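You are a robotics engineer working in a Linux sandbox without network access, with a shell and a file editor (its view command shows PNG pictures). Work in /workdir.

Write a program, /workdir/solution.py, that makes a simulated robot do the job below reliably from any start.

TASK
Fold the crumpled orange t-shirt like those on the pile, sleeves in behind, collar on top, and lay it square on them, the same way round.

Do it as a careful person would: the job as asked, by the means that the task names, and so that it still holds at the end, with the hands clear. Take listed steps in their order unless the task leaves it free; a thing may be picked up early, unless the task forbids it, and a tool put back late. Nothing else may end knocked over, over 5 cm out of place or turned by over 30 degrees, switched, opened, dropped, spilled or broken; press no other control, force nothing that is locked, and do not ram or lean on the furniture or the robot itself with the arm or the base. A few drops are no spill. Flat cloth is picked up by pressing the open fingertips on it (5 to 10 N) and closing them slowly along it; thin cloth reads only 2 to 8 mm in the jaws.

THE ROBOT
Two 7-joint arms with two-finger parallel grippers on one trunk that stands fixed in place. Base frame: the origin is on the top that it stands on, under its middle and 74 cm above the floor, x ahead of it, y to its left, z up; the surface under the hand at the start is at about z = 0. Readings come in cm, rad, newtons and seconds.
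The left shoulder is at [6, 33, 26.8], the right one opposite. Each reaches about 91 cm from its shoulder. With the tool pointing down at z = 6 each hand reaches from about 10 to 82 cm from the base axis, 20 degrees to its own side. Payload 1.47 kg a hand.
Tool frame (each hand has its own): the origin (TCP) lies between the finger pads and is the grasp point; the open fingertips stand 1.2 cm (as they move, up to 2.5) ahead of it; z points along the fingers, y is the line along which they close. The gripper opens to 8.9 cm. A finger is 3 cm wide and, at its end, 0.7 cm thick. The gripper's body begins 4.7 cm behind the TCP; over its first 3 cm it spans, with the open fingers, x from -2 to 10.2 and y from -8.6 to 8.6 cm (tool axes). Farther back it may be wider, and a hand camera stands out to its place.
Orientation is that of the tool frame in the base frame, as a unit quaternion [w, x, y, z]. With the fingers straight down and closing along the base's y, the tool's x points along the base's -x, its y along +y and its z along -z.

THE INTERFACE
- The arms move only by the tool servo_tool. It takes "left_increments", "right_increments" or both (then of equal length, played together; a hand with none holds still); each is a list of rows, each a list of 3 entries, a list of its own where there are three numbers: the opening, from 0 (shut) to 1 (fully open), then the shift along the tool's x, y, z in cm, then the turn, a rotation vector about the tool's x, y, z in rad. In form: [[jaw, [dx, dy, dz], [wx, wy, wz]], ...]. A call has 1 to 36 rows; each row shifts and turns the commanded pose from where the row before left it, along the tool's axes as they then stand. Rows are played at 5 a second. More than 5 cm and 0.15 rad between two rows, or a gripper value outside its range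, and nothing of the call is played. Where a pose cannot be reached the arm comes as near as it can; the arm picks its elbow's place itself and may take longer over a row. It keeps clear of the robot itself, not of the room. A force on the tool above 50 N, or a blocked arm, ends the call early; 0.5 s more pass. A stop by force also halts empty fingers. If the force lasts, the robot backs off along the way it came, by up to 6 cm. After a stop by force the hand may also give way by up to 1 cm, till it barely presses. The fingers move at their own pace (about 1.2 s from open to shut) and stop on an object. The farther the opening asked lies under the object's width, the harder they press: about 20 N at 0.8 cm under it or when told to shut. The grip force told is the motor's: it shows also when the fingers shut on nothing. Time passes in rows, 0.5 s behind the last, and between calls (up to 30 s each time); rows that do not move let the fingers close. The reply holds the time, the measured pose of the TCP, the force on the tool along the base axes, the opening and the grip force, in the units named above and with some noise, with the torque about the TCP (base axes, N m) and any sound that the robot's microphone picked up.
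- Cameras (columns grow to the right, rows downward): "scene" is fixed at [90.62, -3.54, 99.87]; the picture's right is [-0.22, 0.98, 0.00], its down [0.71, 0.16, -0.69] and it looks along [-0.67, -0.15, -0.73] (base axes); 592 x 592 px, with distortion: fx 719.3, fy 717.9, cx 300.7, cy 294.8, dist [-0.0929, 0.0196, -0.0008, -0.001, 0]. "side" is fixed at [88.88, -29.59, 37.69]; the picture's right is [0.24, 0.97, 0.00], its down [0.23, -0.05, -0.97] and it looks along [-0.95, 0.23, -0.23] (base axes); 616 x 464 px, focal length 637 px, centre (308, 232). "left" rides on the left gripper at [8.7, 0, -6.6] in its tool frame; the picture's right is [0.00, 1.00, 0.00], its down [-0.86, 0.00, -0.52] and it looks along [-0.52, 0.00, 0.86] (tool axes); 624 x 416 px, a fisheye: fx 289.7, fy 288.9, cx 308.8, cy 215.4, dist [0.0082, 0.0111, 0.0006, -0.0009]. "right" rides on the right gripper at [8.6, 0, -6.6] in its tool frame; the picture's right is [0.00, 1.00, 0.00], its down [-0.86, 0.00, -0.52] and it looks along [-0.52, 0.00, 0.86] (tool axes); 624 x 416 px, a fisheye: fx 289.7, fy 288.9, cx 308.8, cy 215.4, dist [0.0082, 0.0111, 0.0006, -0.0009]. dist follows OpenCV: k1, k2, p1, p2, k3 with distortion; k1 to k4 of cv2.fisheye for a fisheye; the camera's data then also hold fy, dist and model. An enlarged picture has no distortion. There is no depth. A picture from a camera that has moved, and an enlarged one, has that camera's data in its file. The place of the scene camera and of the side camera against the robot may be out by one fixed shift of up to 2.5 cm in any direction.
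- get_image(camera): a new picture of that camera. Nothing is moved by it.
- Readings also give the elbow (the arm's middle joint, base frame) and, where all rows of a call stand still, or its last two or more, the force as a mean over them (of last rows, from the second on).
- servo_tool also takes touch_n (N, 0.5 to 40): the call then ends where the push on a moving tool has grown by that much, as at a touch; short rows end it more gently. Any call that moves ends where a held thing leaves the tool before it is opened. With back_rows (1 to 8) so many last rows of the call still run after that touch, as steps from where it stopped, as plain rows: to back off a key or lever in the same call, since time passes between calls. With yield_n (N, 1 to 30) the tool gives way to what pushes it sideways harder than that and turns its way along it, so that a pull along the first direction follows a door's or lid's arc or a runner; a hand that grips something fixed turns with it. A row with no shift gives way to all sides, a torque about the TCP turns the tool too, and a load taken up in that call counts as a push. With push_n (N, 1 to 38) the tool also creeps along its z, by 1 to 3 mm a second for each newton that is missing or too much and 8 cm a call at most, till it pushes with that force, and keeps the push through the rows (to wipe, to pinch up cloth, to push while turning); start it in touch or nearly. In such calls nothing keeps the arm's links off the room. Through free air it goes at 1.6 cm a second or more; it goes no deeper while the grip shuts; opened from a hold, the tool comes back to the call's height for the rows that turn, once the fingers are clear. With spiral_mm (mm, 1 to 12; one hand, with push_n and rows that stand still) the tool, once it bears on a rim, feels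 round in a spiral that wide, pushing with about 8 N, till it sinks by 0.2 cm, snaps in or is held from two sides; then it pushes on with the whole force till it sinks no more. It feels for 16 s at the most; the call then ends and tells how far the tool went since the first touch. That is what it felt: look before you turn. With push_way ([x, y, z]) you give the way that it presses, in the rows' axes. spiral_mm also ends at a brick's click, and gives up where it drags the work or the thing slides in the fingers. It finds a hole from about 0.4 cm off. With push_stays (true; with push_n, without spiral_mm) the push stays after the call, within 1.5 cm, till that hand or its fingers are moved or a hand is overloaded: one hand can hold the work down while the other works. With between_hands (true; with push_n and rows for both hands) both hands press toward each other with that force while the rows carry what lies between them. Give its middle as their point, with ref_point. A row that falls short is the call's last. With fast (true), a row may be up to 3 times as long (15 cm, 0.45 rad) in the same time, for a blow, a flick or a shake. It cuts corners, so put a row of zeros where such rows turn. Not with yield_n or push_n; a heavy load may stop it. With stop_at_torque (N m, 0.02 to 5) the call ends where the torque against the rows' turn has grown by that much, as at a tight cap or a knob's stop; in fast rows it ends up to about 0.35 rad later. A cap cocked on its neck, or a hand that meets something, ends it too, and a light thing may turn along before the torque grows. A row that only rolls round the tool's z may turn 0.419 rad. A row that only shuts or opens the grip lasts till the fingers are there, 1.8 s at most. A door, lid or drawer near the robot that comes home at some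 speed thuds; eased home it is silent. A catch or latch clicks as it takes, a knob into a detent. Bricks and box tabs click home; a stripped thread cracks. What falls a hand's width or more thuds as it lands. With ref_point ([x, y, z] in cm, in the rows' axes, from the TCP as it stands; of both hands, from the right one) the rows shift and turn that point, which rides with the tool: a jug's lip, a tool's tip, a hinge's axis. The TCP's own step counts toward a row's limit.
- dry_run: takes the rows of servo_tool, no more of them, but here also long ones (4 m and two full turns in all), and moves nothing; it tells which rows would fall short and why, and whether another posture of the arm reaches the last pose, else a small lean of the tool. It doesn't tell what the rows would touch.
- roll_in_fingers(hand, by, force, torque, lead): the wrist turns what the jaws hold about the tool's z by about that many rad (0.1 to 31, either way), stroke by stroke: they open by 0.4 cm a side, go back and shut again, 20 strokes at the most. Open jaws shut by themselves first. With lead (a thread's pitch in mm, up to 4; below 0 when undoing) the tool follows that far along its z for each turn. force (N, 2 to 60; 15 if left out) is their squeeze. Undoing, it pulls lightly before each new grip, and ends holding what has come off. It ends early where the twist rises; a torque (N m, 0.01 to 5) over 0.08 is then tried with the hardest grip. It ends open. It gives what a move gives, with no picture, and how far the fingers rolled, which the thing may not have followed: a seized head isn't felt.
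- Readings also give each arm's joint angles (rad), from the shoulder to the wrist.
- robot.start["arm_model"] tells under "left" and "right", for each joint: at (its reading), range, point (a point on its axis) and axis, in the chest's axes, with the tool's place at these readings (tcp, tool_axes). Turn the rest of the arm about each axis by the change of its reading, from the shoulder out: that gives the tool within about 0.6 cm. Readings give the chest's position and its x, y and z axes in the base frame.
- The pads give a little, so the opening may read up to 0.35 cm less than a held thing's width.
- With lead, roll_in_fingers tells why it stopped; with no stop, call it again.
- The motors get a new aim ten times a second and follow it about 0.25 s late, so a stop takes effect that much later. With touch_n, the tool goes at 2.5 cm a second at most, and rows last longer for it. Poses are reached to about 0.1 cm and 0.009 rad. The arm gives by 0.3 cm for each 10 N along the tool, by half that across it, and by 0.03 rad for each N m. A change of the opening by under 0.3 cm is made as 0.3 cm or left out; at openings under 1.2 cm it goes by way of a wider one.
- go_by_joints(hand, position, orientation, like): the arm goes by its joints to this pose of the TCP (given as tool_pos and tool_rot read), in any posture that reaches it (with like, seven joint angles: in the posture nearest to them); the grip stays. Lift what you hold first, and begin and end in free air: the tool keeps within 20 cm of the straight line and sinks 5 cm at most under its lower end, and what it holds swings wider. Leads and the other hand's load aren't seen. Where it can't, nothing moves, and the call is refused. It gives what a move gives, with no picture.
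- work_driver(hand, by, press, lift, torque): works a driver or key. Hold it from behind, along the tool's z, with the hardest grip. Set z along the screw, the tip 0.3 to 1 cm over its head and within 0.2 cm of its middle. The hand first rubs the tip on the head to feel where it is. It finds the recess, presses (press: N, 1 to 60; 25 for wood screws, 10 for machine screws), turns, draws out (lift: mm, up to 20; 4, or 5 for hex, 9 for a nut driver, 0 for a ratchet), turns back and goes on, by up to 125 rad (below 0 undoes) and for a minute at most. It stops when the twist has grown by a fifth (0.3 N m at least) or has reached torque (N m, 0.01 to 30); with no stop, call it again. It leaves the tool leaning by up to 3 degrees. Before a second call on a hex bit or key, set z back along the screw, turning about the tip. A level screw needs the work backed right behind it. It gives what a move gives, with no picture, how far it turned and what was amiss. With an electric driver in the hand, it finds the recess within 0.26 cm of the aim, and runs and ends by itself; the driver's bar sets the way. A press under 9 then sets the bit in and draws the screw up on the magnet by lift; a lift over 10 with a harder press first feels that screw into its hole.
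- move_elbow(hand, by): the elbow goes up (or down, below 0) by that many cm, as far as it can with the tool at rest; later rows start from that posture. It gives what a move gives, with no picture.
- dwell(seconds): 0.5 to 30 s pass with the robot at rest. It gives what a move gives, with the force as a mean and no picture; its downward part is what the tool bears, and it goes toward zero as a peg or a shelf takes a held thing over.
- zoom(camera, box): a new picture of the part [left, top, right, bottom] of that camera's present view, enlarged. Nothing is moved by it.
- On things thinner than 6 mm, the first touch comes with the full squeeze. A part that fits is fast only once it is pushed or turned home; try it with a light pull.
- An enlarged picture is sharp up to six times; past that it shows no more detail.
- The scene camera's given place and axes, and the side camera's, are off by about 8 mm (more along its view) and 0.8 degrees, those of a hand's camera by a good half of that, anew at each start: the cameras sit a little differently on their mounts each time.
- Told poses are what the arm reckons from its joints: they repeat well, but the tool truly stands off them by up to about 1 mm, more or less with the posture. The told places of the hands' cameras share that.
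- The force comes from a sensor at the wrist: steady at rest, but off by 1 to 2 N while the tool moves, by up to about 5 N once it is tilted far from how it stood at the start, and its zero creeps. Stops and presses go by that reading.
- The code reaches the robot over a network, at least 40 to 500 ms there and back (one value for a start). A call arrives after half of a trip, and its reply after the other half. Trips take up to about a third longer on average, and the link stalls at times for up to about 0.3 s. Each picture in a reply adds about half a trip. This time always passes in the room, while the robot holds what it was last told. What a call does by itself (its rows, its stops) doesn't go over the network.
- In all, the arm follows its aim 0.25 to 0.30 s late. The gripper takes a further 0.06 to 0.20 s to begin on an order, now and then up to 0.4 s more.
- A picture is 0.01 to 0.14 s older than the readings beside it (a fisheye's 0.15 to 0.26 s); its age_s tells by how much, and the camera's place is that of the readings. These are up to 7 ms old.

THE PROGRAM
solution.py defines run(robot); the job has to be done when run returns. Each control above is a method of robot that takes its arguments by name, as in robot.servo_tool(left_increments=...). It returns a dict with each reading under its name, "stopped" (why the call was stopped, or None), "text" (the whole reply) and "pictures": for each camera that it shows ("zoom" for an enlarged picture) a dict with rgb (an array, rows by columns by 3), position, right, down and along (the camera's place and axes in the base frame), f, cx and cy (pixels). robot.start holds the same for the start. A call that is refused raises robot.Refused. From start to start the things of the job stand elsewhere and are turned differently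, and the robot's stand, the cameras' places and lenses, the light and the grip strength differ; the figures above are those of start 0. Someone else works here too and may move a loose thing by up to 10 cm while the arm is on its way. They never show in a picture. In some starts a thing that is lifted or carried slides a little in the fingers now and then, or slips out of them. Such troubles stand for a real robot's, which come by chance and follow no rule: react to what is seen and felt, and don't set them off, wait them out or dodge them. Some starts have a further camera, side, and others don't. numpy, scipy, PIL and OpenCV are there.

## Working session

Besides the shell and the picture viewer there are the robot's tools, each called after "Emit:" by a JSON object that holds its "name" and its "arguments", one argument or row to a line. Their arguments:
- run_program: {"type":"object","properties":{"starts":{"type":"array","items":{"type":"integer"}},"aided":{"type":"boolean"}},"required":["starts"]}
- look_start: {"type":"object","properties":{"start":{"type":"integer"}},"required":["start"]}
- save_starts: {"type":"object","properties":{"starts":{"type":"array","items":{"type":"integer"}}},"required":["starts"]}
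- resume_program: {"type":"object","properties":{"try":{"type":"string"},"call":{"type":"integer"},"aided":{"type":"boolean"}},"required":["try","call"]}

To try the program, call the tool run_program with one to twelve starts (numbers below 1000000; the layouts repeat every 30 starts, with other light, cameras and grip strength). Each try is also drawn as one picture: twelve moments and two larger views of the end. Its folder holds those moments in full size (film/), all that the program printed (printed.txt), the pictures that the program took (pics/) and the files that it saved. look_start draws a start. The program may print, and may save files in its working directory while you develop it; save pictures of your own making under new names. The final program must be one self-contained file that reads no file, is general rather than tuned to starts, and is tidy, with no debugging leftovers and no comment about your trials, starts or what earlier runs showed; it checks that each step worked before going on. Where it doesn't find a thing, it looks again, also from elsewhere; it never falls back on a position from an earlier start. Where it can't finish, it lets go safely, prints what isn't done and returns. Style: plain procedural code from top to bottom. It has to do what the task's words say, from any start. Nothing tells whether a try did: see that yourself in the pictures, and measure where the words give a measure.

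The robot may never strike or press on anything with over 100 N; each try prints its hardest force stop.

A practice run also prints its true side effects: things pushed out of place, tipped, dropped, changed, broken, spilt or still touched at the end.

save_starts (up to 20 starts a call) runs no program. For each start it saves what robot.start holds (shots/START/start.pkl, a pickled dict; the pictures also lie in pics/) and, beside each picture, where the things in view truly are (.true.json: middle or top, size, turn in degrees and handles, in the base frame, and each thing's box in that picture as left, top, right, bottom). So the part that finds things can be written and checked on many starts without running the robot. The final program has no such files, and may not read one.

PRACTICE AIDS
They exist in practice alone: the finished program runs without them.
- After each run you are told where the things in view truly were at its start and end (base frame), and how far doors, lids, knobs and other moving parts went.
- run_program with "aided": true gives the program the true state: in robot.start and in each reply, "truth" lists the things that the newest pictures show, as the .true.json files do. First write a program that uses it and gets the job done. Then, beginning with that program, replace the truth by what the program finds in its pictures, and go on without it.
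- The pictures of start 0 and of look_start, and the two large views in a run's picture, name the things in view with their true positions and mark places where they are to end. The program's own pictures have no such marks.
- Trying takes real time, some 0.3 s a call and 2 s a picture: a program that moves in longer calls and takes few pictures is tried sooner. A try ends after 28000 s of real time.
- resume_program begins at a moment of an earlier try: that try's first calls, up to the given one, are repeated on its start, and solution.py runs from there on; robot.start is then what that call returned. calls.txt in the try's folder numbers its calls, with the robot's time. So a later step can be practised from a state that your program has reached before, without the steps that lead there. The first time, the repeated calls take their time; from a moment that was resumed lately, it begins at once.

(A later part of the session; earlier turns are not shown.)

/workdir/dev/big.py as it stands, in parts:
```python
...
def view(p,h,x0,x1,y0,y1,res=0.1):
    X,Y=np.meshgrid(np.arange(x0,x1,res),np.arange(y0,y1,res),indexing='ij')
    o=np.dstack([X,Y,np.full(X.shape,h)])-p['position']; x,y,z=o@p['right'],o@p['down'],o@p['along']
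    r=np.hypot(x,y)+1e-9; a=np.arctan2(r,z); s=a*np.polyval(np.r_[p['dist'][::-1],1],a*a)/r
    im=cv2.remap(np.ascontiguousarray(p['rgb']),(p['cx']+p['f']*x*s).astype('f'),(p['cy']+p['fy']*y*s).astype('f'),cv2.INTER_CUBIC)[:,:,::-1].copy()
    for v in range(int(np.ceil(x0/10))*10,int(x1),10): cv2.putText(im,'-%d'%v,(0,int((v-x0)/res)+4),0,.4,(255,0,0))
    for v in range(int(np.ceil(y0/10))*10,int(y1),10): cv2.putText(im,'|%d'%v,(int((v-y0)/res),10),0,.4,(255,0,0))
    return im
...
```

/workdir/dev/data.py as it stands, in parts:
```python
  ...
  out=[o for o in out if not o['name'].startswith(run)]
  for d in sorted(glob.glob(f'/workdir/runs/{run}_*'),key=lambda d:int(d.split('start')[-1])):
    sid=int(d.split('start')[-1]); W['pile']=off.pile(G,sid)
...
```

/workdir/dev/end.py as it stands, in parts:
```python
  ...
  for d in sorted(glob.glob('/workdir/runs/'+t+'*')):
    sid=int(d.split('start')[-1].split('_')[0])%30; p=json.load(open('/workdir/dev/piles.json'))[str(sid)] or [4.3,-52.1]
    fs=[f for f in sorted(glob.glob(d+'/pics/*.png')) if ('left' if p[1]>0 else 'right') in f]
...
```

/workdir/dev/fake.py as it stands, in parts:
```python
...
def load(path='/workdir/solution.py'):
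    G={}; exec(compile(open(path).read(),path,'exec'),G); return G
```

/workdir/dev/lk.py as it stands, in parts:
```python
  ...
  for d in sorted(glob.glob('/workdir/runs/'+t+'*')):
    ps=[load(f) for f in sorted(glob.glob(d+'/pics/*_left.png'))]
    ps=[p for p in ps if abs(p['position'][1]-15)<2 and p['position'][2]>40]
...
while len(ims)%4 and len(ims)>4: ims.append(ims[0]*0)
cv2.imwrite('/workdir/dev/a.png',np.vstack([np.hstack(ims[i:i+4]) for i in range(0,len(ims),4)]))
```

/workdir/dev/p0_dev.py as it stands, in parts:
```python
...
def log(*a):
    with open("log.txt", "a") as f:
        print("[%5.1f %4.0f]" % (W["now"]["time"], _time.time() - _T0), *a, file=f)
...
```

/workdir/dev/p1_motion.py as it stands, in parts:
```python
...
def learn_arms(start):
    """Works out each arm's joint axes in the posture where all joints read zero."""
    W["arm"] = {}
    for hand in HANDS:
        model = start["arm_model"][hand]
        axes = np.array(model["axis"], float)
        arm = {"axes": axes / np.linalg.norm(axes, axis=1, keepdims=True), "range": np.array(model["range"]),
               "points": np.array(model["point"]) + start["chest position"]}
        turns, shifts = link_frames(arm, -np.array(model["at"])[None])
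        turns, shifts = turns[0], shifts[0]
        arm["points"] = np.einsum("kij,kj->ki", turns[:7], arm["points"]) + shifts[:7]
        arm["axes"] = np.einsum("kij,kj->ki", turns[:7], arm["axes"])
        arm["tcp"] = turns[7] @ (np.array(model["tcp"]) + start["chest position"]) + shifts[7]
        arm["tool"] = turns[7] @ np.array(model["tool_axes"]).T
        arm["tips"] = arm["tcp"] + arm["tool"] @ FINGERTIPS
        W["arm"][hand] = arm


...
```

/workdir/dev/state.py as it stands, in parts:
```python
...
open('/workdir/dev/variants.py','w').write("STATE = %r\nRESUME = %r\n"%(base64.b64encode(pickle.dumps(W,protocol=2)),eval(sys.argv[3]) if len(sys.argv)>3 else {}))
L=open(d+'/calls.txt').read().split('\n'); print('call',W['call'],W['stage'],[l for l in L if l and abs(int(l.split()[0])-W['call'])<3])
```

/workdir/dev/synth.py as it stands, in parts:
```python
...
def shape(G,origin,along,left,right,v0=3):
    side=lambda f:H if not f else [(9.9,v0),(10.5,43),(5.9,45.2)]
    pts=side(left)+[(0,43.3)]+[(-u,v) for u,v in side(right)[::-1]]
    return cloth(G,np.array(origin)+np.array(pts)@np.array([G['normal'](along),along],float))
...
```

```bash
cd /workdir; cat > dev/sum.py <<'E'
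import sys,re,glob,ast,numpy as np
run=sys.argv[1]; starts=sys.argv[2:]
def tr(l):
    m=re.search(r"\{'own_corners.*\}",l)
    if not m: return ""
    t=ast.literal_eval(m.group(0))
    return " ".join("%s(%d,%d,%d)"%(n,*np.round(c)) for n,c in zip(["H0","H1","S1","S0"],t['own_corners']))+" N(%d,%d,%d)"%tuple(np.round(t['neck']))
for d in sorted(glob.glob('/workdir/runs/%s_start*'%run),key=lambda s:int(s.split('start')[1].split('_')[0])):
    s=d.split('start')[1]
    if starts and s not in starts: continue
    print("==",s,end='')
    for l in open(d+'/log.txt'):
        b=l[l.index(']')+2:].rstrip() if ']' in l else ''
        if b.startswith('LOOK'):
            m=re.search(r"LOOK (\d+) (\w+) area (\d+) print (\d+)",l)
            print("\n L%s %s a%s p%s"%m.groups(),tr(l),end='')
        elif b.startswith('OP'): print(' >'+b[3:],end='')
        elif b.startswith('stretched'): print(" w%.1f"%float(b.split()[1]),end='')
        elif b.startswith('face'): print(' face',[int(float(x)) for x in re.findall(r'\(([\d.]+)\)',b.split(']')[0])],end='')
        elif b.startswith('  hems'): print(' hem',re.findall(r'\(np.float64\(([\d.]+)\), \[',b)[:1],end='')
        elif '!!' in l and 'changed by as much' not in l: print(" !!"+b.split('!!')[1][:60],end='')
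    print()
E
python3 dev/sum.py 029 | cut -c1-220
```

```text
== 0
 L2 open a331 p9 H0(28,-7,1) H1(25,-12,0) S1(22,-6,0) S0(23,-24,1) N(19,-13,0) hem [] >hem 0 >draw_out
 L3 open a438 p0 H0(37,-18,1) H1(34,-17,0) S1(30,-2,1) S0(38,-24,0) N(28,-16,0) hem [] >hem 0 >draw_out
 L4 open a456 p0 H0(38,-22,1) H1(32,-19,0) S1(34,-6,0) S0(37,-25,0) N(26,-18,0) hem [] >hem 0 >draw_out
 L5 open a519 p27 H0(36,-24,0) H1(32,-19,0) S1(31,-8,1) S0(34,-26,0) N(26,-17,0) hem [] >hem 0 >draw_out
 L6 open a604 p0 H0(44,2,0) H1(40,-11,1) S1(33,-36,2) S0(40,7,0) N(28,-17,1) hem [] >hem 0 >corners w46.8
 L7 open a1170 p0 H0(51,6,1) H1(49,-25,1) S1(24,-27,2) S0(26,20,1) N(17,-6,0) hem ['2.3'] >hem 2 w40.9
 L8 open a1352 p0 H0(48,-29,0) H1(20,-23,1) S1(18,16,1) S0(53,4,-17) N(45,19,0) hem ['1.6'] >hem 4 w31.6 face [0, 0]
 L11 open a1526 p0 H0(9,-18,0) H1(11,15,1) S1(49,20,1) S0(47,-20,1) N(53,-7,-3) hem ['0.8'] >hem 2 w32.1 face [0, 0]
 L14 open a1524 p0 H0(9,-18,0) H1(11,15,0) S1(47,17,0) S0(46,-18,1) N(53,-5,-1) hem ['0.8'] >hem 2 w31.9 face [0, 0]
 L17 open a1520 p0 H0(8,-18,1) H1(11,15,1) S1(46,15,0) S0(44,-20,1) N(52,-5,0) hem ['0.8']
== 2
 L2 open a328 p14 H0(36,-10,1) H1(32,-14,0) S1(30,-8,0) S0(27,-26,1) N(25,-14,0) hem [] >hem 0 >draw_out
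 L3 open a574 p0 H0(46,-10,0) H1(44,-27,2) S1(27,-23,4) S0(31,-4,0) N(24,-14,1) hem [] >hem 0 >corners w39.7
 L4 open a601 p0 H0(40,-9,0) H1(32,-18,0) S1(27,-20,0) S0(22,18,1) N(19,6,0) hem [] >hem 0 >corners w36.3
 L5 open a1205 p56 H0(17,-19,1) H1(46,-23,0) S1(41,8,0) S0(19,18,2) N(32,19,0) hem ['1.3'] >hem 4 w32.1 face [0, 0]
 L8 open a1498 p98 H0(11,14,1) H1(6,-16,0) S1(42,-24,0) S0(48,7,1) N(53,-1,-3) hem ['1.0'] >hem 2 w33.0 face [0, 0]
 L11 open a1499 p99 H0(10,13,0) H1(7,-16,0) S1(43,-25,0) S0(46,8,1) N(53,0,-1) hem ['0.6'] >hem 6 w32.3 face [0, 0]
 L14 open a1455 p102 H0(9,12,0) H1(6,-17,0) S1(37,-21,0) S0(44,7,1) N(52,-1,0) hem ['1.3'] >hem 4 w37.0
 L15 open a1375 p0 H0(16,21,0) H1(48,21,1) S1(53,-11,-9) S0(18,-17,0) N(35,-22,0) hem ['0.9'] >hem 4 w31.7 face [0, 0]
 L18 open a1586 p0 H0(4,-17,0) H1(9,15,1) S1(47,17,0) S0(40,-23,0) N(52,-10,0) hem ['0.6']
 L19 one_side a1259 p0 H0(4,-17,0) H1(8,4,2) S1(44,-4,2) S0(40,-23,0) N(52,-10,0)
 L20 both_sides a897 p0 H0(5,-8,1) H1(7,4,2) S1(44,-4,2) S0(39,-11,2) N(52,-10,0)
 L21 halved a574 p99 H0(18,-11,1) H1(20,1,1) S1(24,5,2) S0(26,-19,1) N(13,-5,0)
== 5
 L2 open a351 p20 H0(9,-12,1) H1(13,-8,0) S1(15,-15,0) S0(19,3,1) N(20,-8,0) hem [] >hem 0 >draw_out
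 L3 open a400 p0 H0(32,-14,0) H1(35,-26,0) S1(35,-29,0) S0(37,0,1) N(40,-15,0) hem [] >hem 0 >corners w43.0
 L4 open a592 p16 H0(33,0,0) H1(24,-21,1) S1(29,-23,0) S0(25,21,0) N(34,1,1) hem [] >hem 0 >corners w30.6
 L5 open a625 p0 H0(18,-11,2) H1(42,-17,0) S1(34,-19,0) S0(18,16,1) N(18,-11,4) hem [] >hem 0 >corners !! stopped in row 1 (left hand): the arm was blocked (arm near
 L6 open a653 p0 H0(19,-11,2) H1(43,-18,0) S1(35,-19,0) S0(17,16,1) N(18,-9,4) hem [] >hem 0 >corners w50.1
 L7 open a662 p2 H0(29,-6,0) H1(25,-31,0) S1(42,-18,0) S0(28,20,1) N(31,8,0) hem [] >hem 0 >corners w48.9
 L8 open a925 p0 H0(46,13,0) H1(47,-18,0) S1(26,-29,0) S0(26,19,2) N(28,-3,1) hem ['2.7'] >hem 0 >corners w54.0
 L9 open a572 p16 H0(28,22,0) H1(37,-4,1) S1(27,-30,0) S0(46,1,0) N(26,-18,0) hem [] >hem 0 >corners w48.0
 L10 open a922 p0 H0(49,12,0) H1(46,-22,1) S1(27,-25,2) S0(27,21,0) N(27,-5,1) hem ['0.8'] >hem 2 w32.2 face [0, 0]
 L13 open a1416 p115 H0(14,15,1) H1(11,-17,2) S1(38,-27,0) S0(46,15,2) N(49,-5,0) hem ['0.9']
== 11
 L2 open a342 p17 H0(14,-10,1) H1(17,-5,0) S1(21,-11,0) S0(20,7,1) N(24,-3,0) hem [] >hem 0 >draw_out
 L3 open a398 p0 H0(31,-18,2) H1(38,-10,5) S1(36,-10,0) S0(28,-15,1) N(42,-12,3) hem [] >hem 0 >draw_out
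 L4 open a418 p0 H0(30,-20,1) H1(38,-12,5) S1(38,-13,0) S0(27,-20,0) N(45,-16,2) hem [] >hem 0 >draw_out
 L5 open a589 p48 H0(16,-17,0) H1(33,-43,2) S1(34,-35,5) S0(36,-16,0) N(40,-35,2) hem [] >hem 0 >corners w30.3
 L6 open a1172 p0 H0(12,17,0) H1(12,-16,1) S1(49,-15,1) S0(44,21,0) N(46,-3,0) hem ['0.4'] >hem 4 w32.8 face [0, 0]
 L9 open a1551 p107 H0(11,17,0) H1(10,-16,1) S1(46,-19,2) S0(46,16,0) N(54,-4,0) hem ['0.6'] >hem 2 w33.2 face [114, 0] >turn about
 L12 open a726 p0 H0(48,7,0) H1(16,4,0) S1(18,-12,0) S0(50,-9,0) N(32,-8,0) hem [] >hem 1 w33.3 face [0, 0]
 L15 open a1445 p0 H0(12,-18,1) H1(12,15,1) S1(39,16,0) S0(45,-17,1) N(52,2,0) hem ['1.3']
 L16 one_side a1118 p0 H0(12,-17,1) H1(12,7,2) S1(39,4,1) S0(45,-17,1) N(52,2,0)
 L17 both_sides a849 p0 H0(12,-4,2) H1(12,7,2) S1(39,4,1) S0(45,-4,2) N(52,2,0)
 L18 halved a522 p99 H0(23,-3,1) H1(24,8,1) S1(28,7,3) S0(24,-7,2) N(13,3,0)
 L19 halved a508 p97 H0(30,2,2) H1(41,2,1) S1(41,-1,3) S0(27,0,2) N(36,13,0)
 L20 halved a512 p93 H0(34,3,2) H1(36,-8,1) S1(33,-8,2) S0(32,6,2) N(46,-1,0)
== 13
 L2 open a352 p11 H0(25,-1,1) H1(22,-6,0) S1(18,0,0) S0(19,-18,1) N(15,-7,0) hem [] >hem 0 >draw_out
 L3 open a577 p0 H0(48,-9,3) H1(40,-24,3) S1(34,-24,4) S0(36,0,0) N(28,-12,2) hem [] >hem 0 >corners w43.4
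 L4 open a638 p0 H0(41,2,0) H1(31,-17,2) S1(22,-19,0) S0(23,23,1) N(24,4,0) hem [] >hem 0 >corners w36.4
 L5 open a874 p21 H0(18,20,1) H1(29,-10,4) S1(21,-18,2) S0(49,7,1) N(34,-15,0) hem ['3.7'] >hem 0 >corners w35.5
 L6 open a1168 p0 H0(14,16,2) H1(39,23,1) S1(40,-1,1) S0(19,-18,1) N(42,-18,0) hem ['2.6'] >hem 0 >corners w50.5
 L7 open a659 p0 H0(24,27,0) H1(39,14,0) S1(35,-23,1) S0(31,0,0) N(22,-23,2) hem [] >hem 0 >corners w42.4
 L8 open a1056 p13 H0(46,18,1) H1(22,22,1) S1(27,-15,2) S0(44,-17,0) N(19,-20,2) hem ['1.6'] >hem 4 w29.1 face [0, 0]
 L11 open a1348 p98 H0(10,20,0) H1(9,-7,1) S1(45,-6,2) S0(46,18,0) N(53,-2,-3) hem ['1.2'] >hem 2 w30.8 face [0, 0]
 L14 open a1418 p100 H0(8,14,0) H1(9,-14,1) S1(46,-8,2) S0(49,15,0) N(53,-5,-4) hem ['0.6'] >hem 2 w30.3 face [0, 0]
 L17 open a1432 p98 H0(8,14,0) H1(9,-15,1) S1(45,-8,2) S0(48,15,0) N(53,-4,-4) hem ['0.6']
== 15
 L2 open a340 p9 H0(23,5,1) H1(22,0,0) S1(17,4,0) S0(23,-12,1) N(16,-3,0) hem [] >hem 0 >draw_out
 L3 open a495 p0 H0(44,-8,4) H1(38,-25,4) S1(28,-26,6) S0(41,-1,2) N(31,-16,0) hem [] >hem 0 >corners w41.2
 L4 open a561 p0 H0(33,1,2) H1(26,-7,4) S1(21,-17,0) S0(21,22,1) N(25,4,0) hem [] >hem 0 >corners w44.3
 L5 open a914 p97 H0(24,-6,4) H1(21,-14,0) S1(46,-3,0) S0(24,24,2) N(35,19,0) hem ['3.7'] >hem 0 >corners w39.4
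 L6 open a994 p0 H0(44,12,0) H1(48,-20,0) S1(21,-16,1) S0(18,22,1) N(26,8,3) hem ['1.5'] >hem 2 w32.6 face [0, 0]
 L9 open a1440 p107 H0(11,17,1) H1(11,-17,2) S1(43,-21,0) S0(42,22,2) N(51,5,0) hem ['1.2'] >hem 2 w32.4 face [0, 0]
 L12 open a1462 p107 H0(12,16,1) H1(10,-18,3) S1(39,-19,0) S0(46,15,1) N(52,0,0) hem ['0.6'] >hem 2 w31.1 face [0, 0]
 L15 open a1444 p108 H0(11,16,2) H1(10,-17,3) S1(37,-19,0) S0(45,16,1) N(51,0,0) hem ['0.7'] >hem 2 w32.5 face [0, 0]
 L18 open a1482 p108 H0(7,14,2) H1(6,-16,2) S1(36,-19,0) S0(44,16,1) N(50,0,0) hem ['1.9'] >corners w45.5
 L19 open a986 p0 H0(45,-17,0) H1(23,-25,2) S1(33,8,1) S0(46,18,0) N(20,24,1) hem ['2.2']
== 19
 L2 open a351 p18 H0(9,-8,1) H1(12,-3,0) S1(16,-9,0) S0(14,9,1) N(19,-2,0) hem [] >hem 0 >draw_out
 L3 open a430 p0 H0(32,-18,3) H1(39,-8,4) S1(37,-9,0) S0(35,-37,2) N(43,-14,3) hem [] >hem 0 >corners w33.1
 L4 open a406 p0 H0(20,0,0) H1(10,14,0) S1(16,16,1) S0(18,-19,2) N(20,7,4) hem [] >hem 0 >corners w34.3
 L5 open a704 p0 H0(26,-3,0) H1(15,16,0) S1(48,3,0) S0(17,-20,2) N(40,-11,2) hem [] >hem 0 >corners w38.9
 L6 open a1352 p69 H0(48,23,0) H1(19,20,2) S1(17,-18,1) S0(40,-4,0) N(43,-18,0) hem ['1.0'] >hem 2 w32.9 face [0, 0]
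 L9 open a1668 p0 H0(13,-16,1) H1(10,17,1) S1(47,25,1) S0(50,-14,2) N(57,2,0) hem ['1.0']
 L10 one_side a1284 p0 H0(13,-16,1) H1(11,6,2) S1(45,-2,2) S0(50,-14,2) N(57,2,0)
 L11 both_sides a954 p0 H0(12,-4,3) H1(11,6,2) S1(45,-2,1) S0(50,-2,0) N(57,2,0)
 L12 halved a569 p98 H0(25,-4,2) H1(24,5,0) S1(33,10,2) S0(30,-9,1) N(17,0,0)
 L13 halved a580 p99 H0(27,5,1) H1(36,8,0) S1(43,0,2) S0(24,-1,1) N(31,13,0)
 L14 halved a554 p82 H0(28,5,2) H1(37,3,0) S1(38,-8,2) S0(22,1,1) N(36,10,0) !! stopped in row 2 (right hand): the held thing left the tool
== 31
 L2 open a349 p9 H0(27,-6,1) H1(25,-11,0) S1(21,-6,0) S0(24,-24,1) N(19,-14,0) hem [] >hem 0 >draw_out
 L3 open a633 p0 H0(36,-4,1) H1(46,1,0) S1(30,9,0) S0(34,-36,0) N(35,-12,0) hem [] >hem 0 >corners w49.4
 L4 open a899 p0 H0(51,-15,0) H1(45,15,0) S1(26,14,2) S0(24,-33,0) N(27,-8,0) hem ['3.4'] >hem 0 >corners w54.0
 L5 open a827 p0 H0(39,-7,1) H1(27,18,0) S1(48,0,0) S0(27,-38,1) N(36,-25,0) hem ['3.7'] >hem 0 >corners w49.0
 L6 open a1002 p0 H0(49,-24,0) H1(49,8,0) S1(25,17,1) S0(27,-32,1) N(29,-9,1) hem ['1.2'] >hem 2 w34.1 face [0, 0]
 L9 open a1579 p0 H0(10,-18,1) H1(15,15,1) S1(44,22,0) S0(43,-26,2) N(52,-4,0) hem ['1.3']
 L10 one_side a1162 p0 H0(10,-18,1) H1(13,5,2) S1(38,-5,2) S0(43,-26,2) N(52,-4,0)
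 L11 both_sides a901 p0 H0(12,-3,1) H1(13,6,2) S1(38,-5,2) S0(46,-10,2) N(52,-4,0)
 L12 halved a563 p100 H0(23,-5,1) H1(23,3,1) S1(34,3,1) S0(19,-12,0) N(15,3,0)
== 33
 L2 open a343 p12 H0(31,-4,1) H1(29,-9,0) S1(25,-4,0) S0(28,-21,1) N(23,-11,0) hem [] >hem 0 >draw_out
 L3 open a465 p0 H0(39,-19,0) H1(36,-19,0) S1(29,-4,1) S0(35,-25,0) N(29,-18,0) hem [] >hem 0 >draw_out
 L4 open a777 p0 H0(48,10,0) H1(44,-5,2) S1(34,-38,2) S0(31,6,1) N(26,-17,0) hem [] >hem 0 >corners w53.8
 L5 open a816 p43 H0(28,18,2) H1(29,-6,0) S1(28,-37,2) S0(50,-2,0) N(36,-27,0) hem ['3.9'] >hem 0 >corners w38.3
 L6 open a1190 p0 H0(21,17,3) H1(45,22,0) S1(46,-5,0) S0(20,-21,2) N(46,-19,0) hem ['2.2'] >hem 4 w30.9 face [0, 0]
 L9 open a1368 p0 H0(48,13,1) H1(53,-18,-2) S1(20,-11,0) S0(10,13,1) N(9,-15,0) hem ['0.8'] >hem 2 w31.5 face [0, 0]
 L12 open a1374 p0 H0(46,15,1) H1(53,-17,-1) S1(22,-11,0) S0(12,14,0) N(10,-14,0) hem ['1.0'] >hem 2 w31.1 face [0, 0]
 L15 open a1348 p0 H0(45,15,1) H1(52,-18,1) S1(20,-11,0) S0(13,14,0) N(9,-14,0) hem ['1.7'] >hem 2 w31.6 face [0, 0]
 L18 open a1356 p0 H0(44,16,1) H1(52,-16,0) S1(23,-10,0) S0(13,14,0) N(10,-14,0) hem ['1.9'] >corners w45.1
 L19 open a1082 p0 H0(49,-25,1) H1(25,-32,2) S1(24,2,0) S0(52,9,1) N(29,16,1) hem ['1.5']
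== 34
 L2 open a352 p21 H0(7,-12,1) H1(12,-9,0) S1(13,-16,0) S0(19,1,1) N(18,-10,0) hem [] >hem 0 >draw_out
 L3 open a388 p0 H0(33,-17,2) H1(40,-10,4) S1(36,-12,0) S0(30,-15,2) N(42,-13,1) hem [] >hem 0 >draw_out
 L4 open a419 p0 H0(31,-19,1) H1(41,-13,5) S1(37,-15,0) S0(29,-18,1) N(43,-15,3) hem [] >hem 0 >draw_out
 L5 open a460 p0 H0(30,-19,0) H1(40,-13,5) S1(37,-13,0) S0(29,-18,2) N(43,-16,2) hem [] >hem 0 >draw_out
 L6 open a476 p0 H0(27,-11,4) H1(31,-38,4) S1(37,-30,6) S0(30,-17,1) N(34,-40,2) hem [] >hem 0 >corners w31.2
 L7 open a584 p0 H0(16,17,3) H1(13,-12,1) S1(26,-21,0) S0(26,-1,0) N(17,-16,2) hem [] >hem 0 >corners w45.2
 L8 open a1059 p100 H0(18,22,0) H1(35,2,0) S1(27,-26,0) S0(50,13,0) N(43,-14,0) hem ['3.3'] >hem 0 >corners w49.5
 L9 open a1120 p0 H0(54,10,0) H1(52,-20,0) S1(28,-26,0) S0(23,25,1) N(34,-1,1) hem ['1.0'] >hem 2 w31.5 face [0, 0]
 L12 open a1449 p106 H0(12,15,1) H1(12,-15,1) S1(43,-24,1) S0(40,26,0) N(51,2,1) hem ['0.5'] >hem 2 w31.0 face [111, 0] >turn about
 L15 open a643 p0 H0(49,2,2) H1(18,1,1) S1(16,-10,0) S0(54,-10,0) N(38,-8,0) hem []
== 36
 L2 open a351 p18 H0(18,-16,1) H1(20,-11,0) S1(24,-16,0) S0(22,2,1) N(27,-9,0) hem [] >hem 0 >draw_out
 L3 open a364 p18 H0(17,-15,1) H1(20,-11,0) S1(24,-16,0) S0(21,2,0) N(27,-8,0) hem [] >hem 0 >draw_out
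 L4 open a595 p0 H0(25,-7,0) H1(30,-31,0) S1(36,-29,0) S0(37,0,0) N(38,-18,0) hem [] >hem 0 >corners w46.9
 L5 open a901 p108 H0(44,-5,0) H1(32,-28,0) S1(39,-28,0) S0(24,20,1) N(42,-1,1) hem ['3.5'] >hem 0 >corners w33.6
 L6 open a808 p0 H0(17,-17,2) H1(44,-17,3) S1(37,-24,2) S0(15,16,2) N(13,-13,0) hem ['3.5'] >hem 0 >corners w53.0
 L7 open a980 p104 H0(42,-11,1) H1(20,-31,0) S1(52,-24,0) S0(23,19,0) N(42,2,0) hem ['2.4'] >hem 2 w39.1
 L8 open a1410 p0 H0(50,-24,1) H1(21,-21,2) S1(20,18,1) S0(56,-1,0) N(45,18,0) hem ['1.3'] >hem 2 w30.0 face [0, 0]
 L11 open a1525 p0 H0(10,-16,0) H1(12,12,2) S1(52,13,2) S0(43,-17,0) N(56,-5,0) hem ['1.2'] >hem 2 w30.9 face [0, 0]
 L14 open a1519 p0 H0(11,-17,0) H1(12,12,1) S1(52,10,1) S0(42,-18,0) N(55,-7,0) hem ['1.0'] >hem 2 w31.7 face [0, 0]
 L17 open a1523 p0 H0(12,-17,0) H1(12,12,1) S1(52,11,1) S0(43,-17,0) N(55,-6,0) hem ['1.3']
== 44
 L2 open a342 p12 H0(26,1,1) H1(23,-3,0) S1(20,4,0) S0(18,-14,1) N(16,-2,0) hem [] >hem 0 >draw_out
 L3 open a537 p0 H0(46,-10,0) H1(40,-24,3) S1(32,-21,4) S0(31,-4,0) N(27,-13,1) hem [] >hem 0 >corners w37.4
 L4 open a769 p0 H0(47,-6,1) H1(31,-13,2) S1(26,-17,0) S0(20,22,2) N(21,10,0) hem [] >hem 0 >corners w39.3
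 L5 open a1303 p89 H0(22,-21,1) H1(49,-22,0) S1(42,14,0) S0(23,20,2) N(29,22,0) hem ['0.8'] >hem 2 w29.3 face [0, 0]
 L8 open a1361 p0 H0(7,-12,1) H1(11,15,1) S1(46,14,2) S0(47,-9,0) N(52,-4,-2) hem ['1.0'] >hem 4 w28.5 face [0, 0]
 L11 open a1480 p0 H0(10,-13,0) H1(10,14,2) S1(46,16,2) S0(42,-18,0) N(52,0,-2) hem ['2.0'] >hem 4 w31.3 face [0, 0]
 L14 open a1538 p0 H0(10,-12,0) H1(8,15,2) S1(45,17,2) S0(41,-19,0) N(52,0,-1) hem ['2.2'] >hem 2 w41.7
 L15 open a1447 p0 H0(49,-26,0) H1(18,-21,1) S1(23,20,1) S0(51,8,-14) N(42,22,0) hem ['1.0'] >hem 2 w32.0 face [0, 0]
 L18 open a1591 p0 H0(10,-17,0) H1(8,17,1) S1(49,17,1) S0(43,-22,0) N(53,0,-3) hem ['1.0']
 L19 one_side a1288 p0 H0(9,-16,0) H1(8,7,2) S1(48,2,1) S0(43,-22,0) N(53,-1,-3)
 L20 both_sides a880 p0 H0(9,0,2) H1(8,8,1) S1(48,2,2) S0(43,0,1) N(53,-1,-3)
 L21 halved a634 p101 H0(20,-2,1) H1(20,8,1) S1(25,9,1) S0(24,-6,2) N(11,2,0)
```

```bash
cd /workdir; cat > dev/rows.py <<'E'
"""One row of kept pictures per try: rows.py RUN scale [starts...]"""
import sys,glob,cv2,numpy as np
run=sys.argv[1]; sc=float(sys.argv[2]); only=[int(a) for a in sys.argv[3:]]; rows=[]
num=lambda d:int(d.split('start')[-1].split('_')[0])
for d in sorted(glob.glob(f'/workdir/runs/{run}_*'),key=num):
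    if only and num(d) not in only: continue
    fs=sorted(glob.glob(d+'/v*.png')); fs=[f for f in fs if 'face' not in f]
    ps=[f for f in fs if 'pile' in f]; fs=[f for f in fs if f not in ps]+(ps[-1:] if len(ps)>1 and fs and ps[-1]>fs[-1] else [])
    ims=[]
    for f in fs:
        im=cv2.imread(f); im=cv2.copyMakeBorder(im,0,250-im.shape[0],0,290-im.shape[1],0)[:,15:275]
        im=cv2.resize(im,None,fx=sc,fy=sc,interpolation=cv2.INTER_AREA); cv2.putText(im,'%d %s'%(num(d),f.split('/')[-1][1:-4]),(2,11),0,0.42,(255,0,0),1); ims.append(im)
    n=int(2000/(260*sc))
    rows+=[np.hstack(ims[i:i+n]) for i in range(0,len(ims),n)]
w=max(r.shape[1] for r in rows)
cv2.imwrite('/workdir/dev/a.png',np.vstack([cv2.copyMakeBorder(r,0,0,0,w-r.shape[1],0) for r in rows]))
E
python3 dev/rows.py 029 0.62 0 31 2 33 13 44; cp dev/a.png dev/c.png; python3 dev/rows.py 029 0.62 15 5 34 11 36 19
```

```text
(no output)
```

View /workdir/dev/c.png

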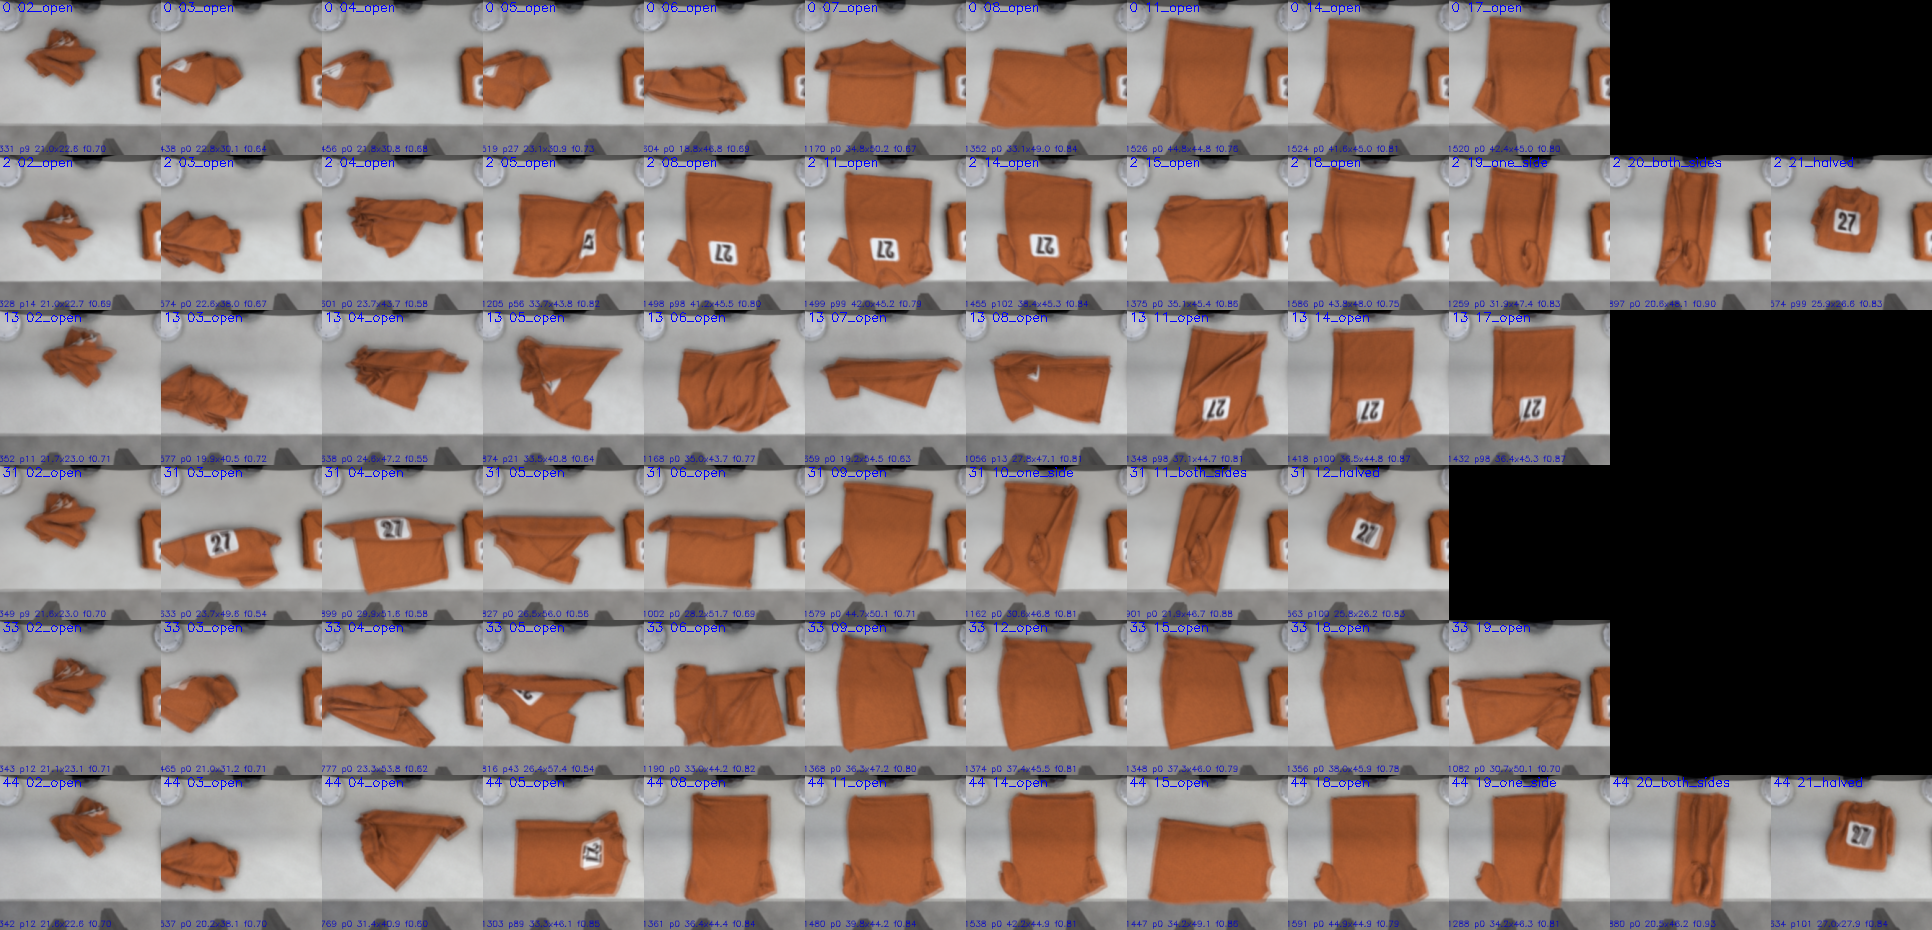

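View /workdir/dev/a.png

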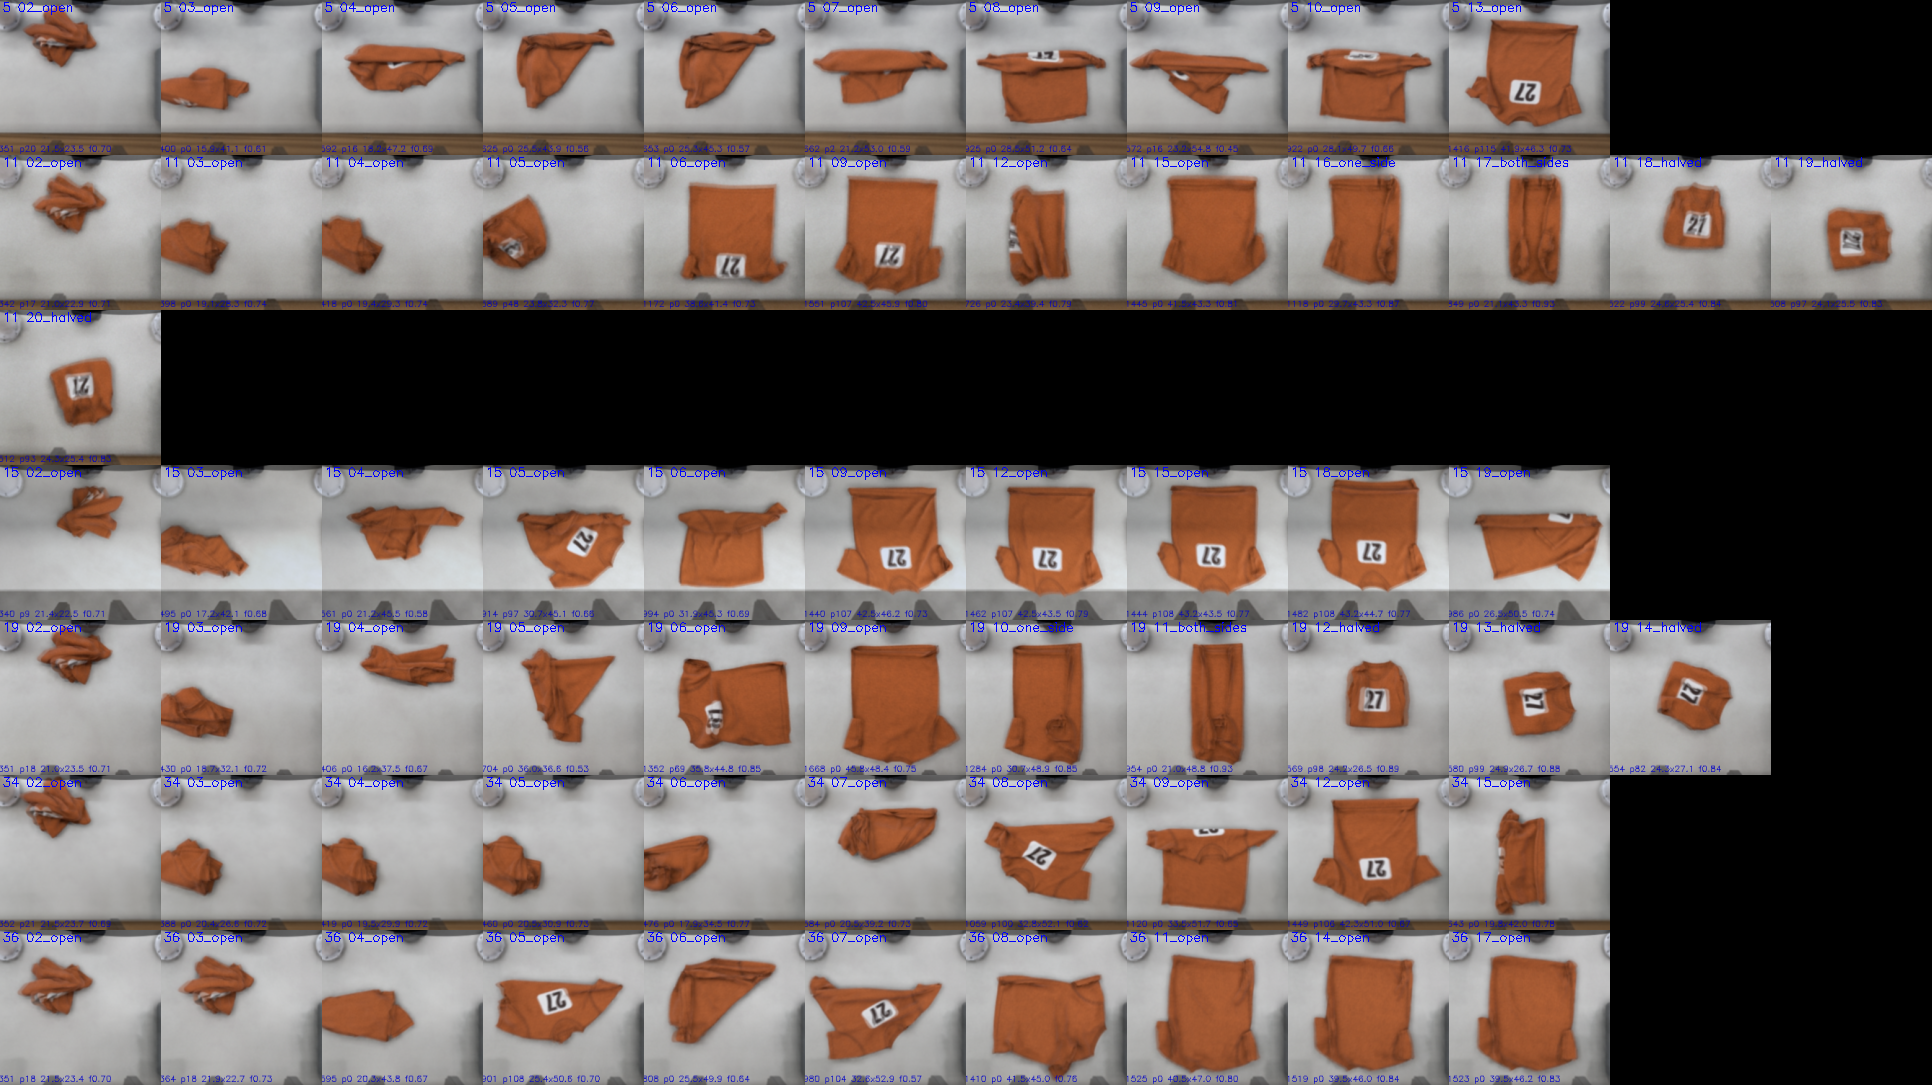

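```bash
cd /workdir; cat > dev/bk.py <<'E'
"""bk.py RUN [starts]: enlarged flat, one side, strip, halved, last halved and pile pictures -> dev/a.png"""
import sys,glob,cv2,numpy as np,json,re,os
sys.path.insert(0,'/workdir/dev'); from big import view; from cam import load
rows=[]; S=0.17
num=lambda d:int(d.split('start')[-1].split('_')[0])
for d in sorted(glob.glob('/workdir/runs/'+sys.argv[1]+'*'),key=num):
    if sys.argv[2:] and str(num(d)) not in sys.argv[2:]: continue
    L=open(d+'/log.txt').read(); st=re.findall(r'LOOK \d+ (\w+) area',L)
    if 'one_side' not in st: continue
    ps=[load(f) for f in sorted(glob.glob(d+'/pics/*_left.png'))]
    ps=[p for p in ps if abs(p['position'][1]-15)<2 and p['position'][2]>50 and abs(p['position'][0]-30)<2][-len(st):]
    k=len(st)-1-st[::-1].index('one_side'); idx=list(range(k-1,len(st)))
    if len(idx)>5: idx=idx[:4]+idx[-1:]
    ims=[view(ps[i],1.2,3,59,*((-29,27) if j<1 else (-29,15) if j<2 else (-20,16)),S) for j,i in enumerate(idx)]
    if 'placed' in L:
        pl=re.findall(r"\] pile \{'middle': (\[[^\]]*\])",L.split('placed')[0]); c=np.array(eval(pl[-1]))
        side='left' if c[1]>0 else 'right'
        t=float(re.search(r'\[ *([\d.]+) +\d+\] placed',L)[1])
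        calls=[l.split() for l in open(d+'/calls.txt') if l.strip()]
        fs=[f for f in sorted(glob.glob(d+f'/pics/*_{side}.png')) if np.linalg.norm(load(f)['position'][:2]-c)<17 and load(f)['position'][2]<52]
        n=len(re.findall(r'\] pile [{N]',L.split('placed')[1]))
        fs=fs[-2:]
        for f in fs[-1:]: ims.append(view(load(f),5.5,c[0]-28,c[0]+28,c[1]-20,c[1]+20,S))
        fin=sorted(glob.glob(d+f'/pics/*_{side}.png'))[-1]
        if c[1]<0:
            p=json.load(open('/workdir/dev/piles.json'))[str(num(d)%30)] or [4.3,-52.1]
            ims.append(view(load(fin),5.5,p[0]-28,p[0]+28,p[1]-20,p[1]+20,S))
    im=np.hstack([i[:int(56/S)-1] for i in ims]); cv2.putText(im,str(num(d)),(40,40),0,.8,(255,0,0),2); rows.append(im)
w=max(r.shape[1] for r in rows)
cv2.imwrite('/workdir/dev/a.png',np.vstack([np.pad(r,((0,0),(0,w-r.shape[1]),(0,0))) for r in rows]))
E
python3 dev/bk.py 029
```

```text
(no output)
```

```bash
cd /workdir; ls; wc -l dev/*.py; cat dev/variants.py
```

```text
dev
pics
runs
shots
solution.py
start0
     7 dev/a.py
    14 dev/big.py
    30 dev/bk.py
    28 dev/cam.py
    18 dev/data.py
    21 dev/e1.py
    43 dev/e2.py
   176 dev/e3.py
    18 dev/end.py
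    34 dev/fake.py
    15 dev/kin.py
   123 dev/lib0.py
    11 dev/lk.py
    18 dev/mont.py
    45 dev/off.py
    72 dev/p0_dev.py
   288 dev/p1_motion.py
   217 dev/p2_old.py
   233 dev/p2_view.py
   242 dev/p3_hands.py
   185 dev/p3_old.py
   464 dev/p4_foldhold.py
   363 dev/p4_old.py
   500 dev/p4_spread.py
   539 dev/p4_steps.py
    18 dev/replay.py
    16 dev/rows.py
    14 dev/sheet.py
     6 dev/state.py
    22 dev/sum.py
    56 dev/synth.py
     7 dev/t.py
     2 dev/variants.py
    46 dev/x1.py
  3891 total
P.update({"force": 1, "end look": 0})
VARIANTS.update({1: {"half hang": 0}, 14: {"half hang": 0}, 3: {"shares": [0.1, 0.4, 0.55, 0.8, 1, 1]}, 15: {"shares": [0.1, 0.4, 0.55, 0.8, 1, 1]}})
```

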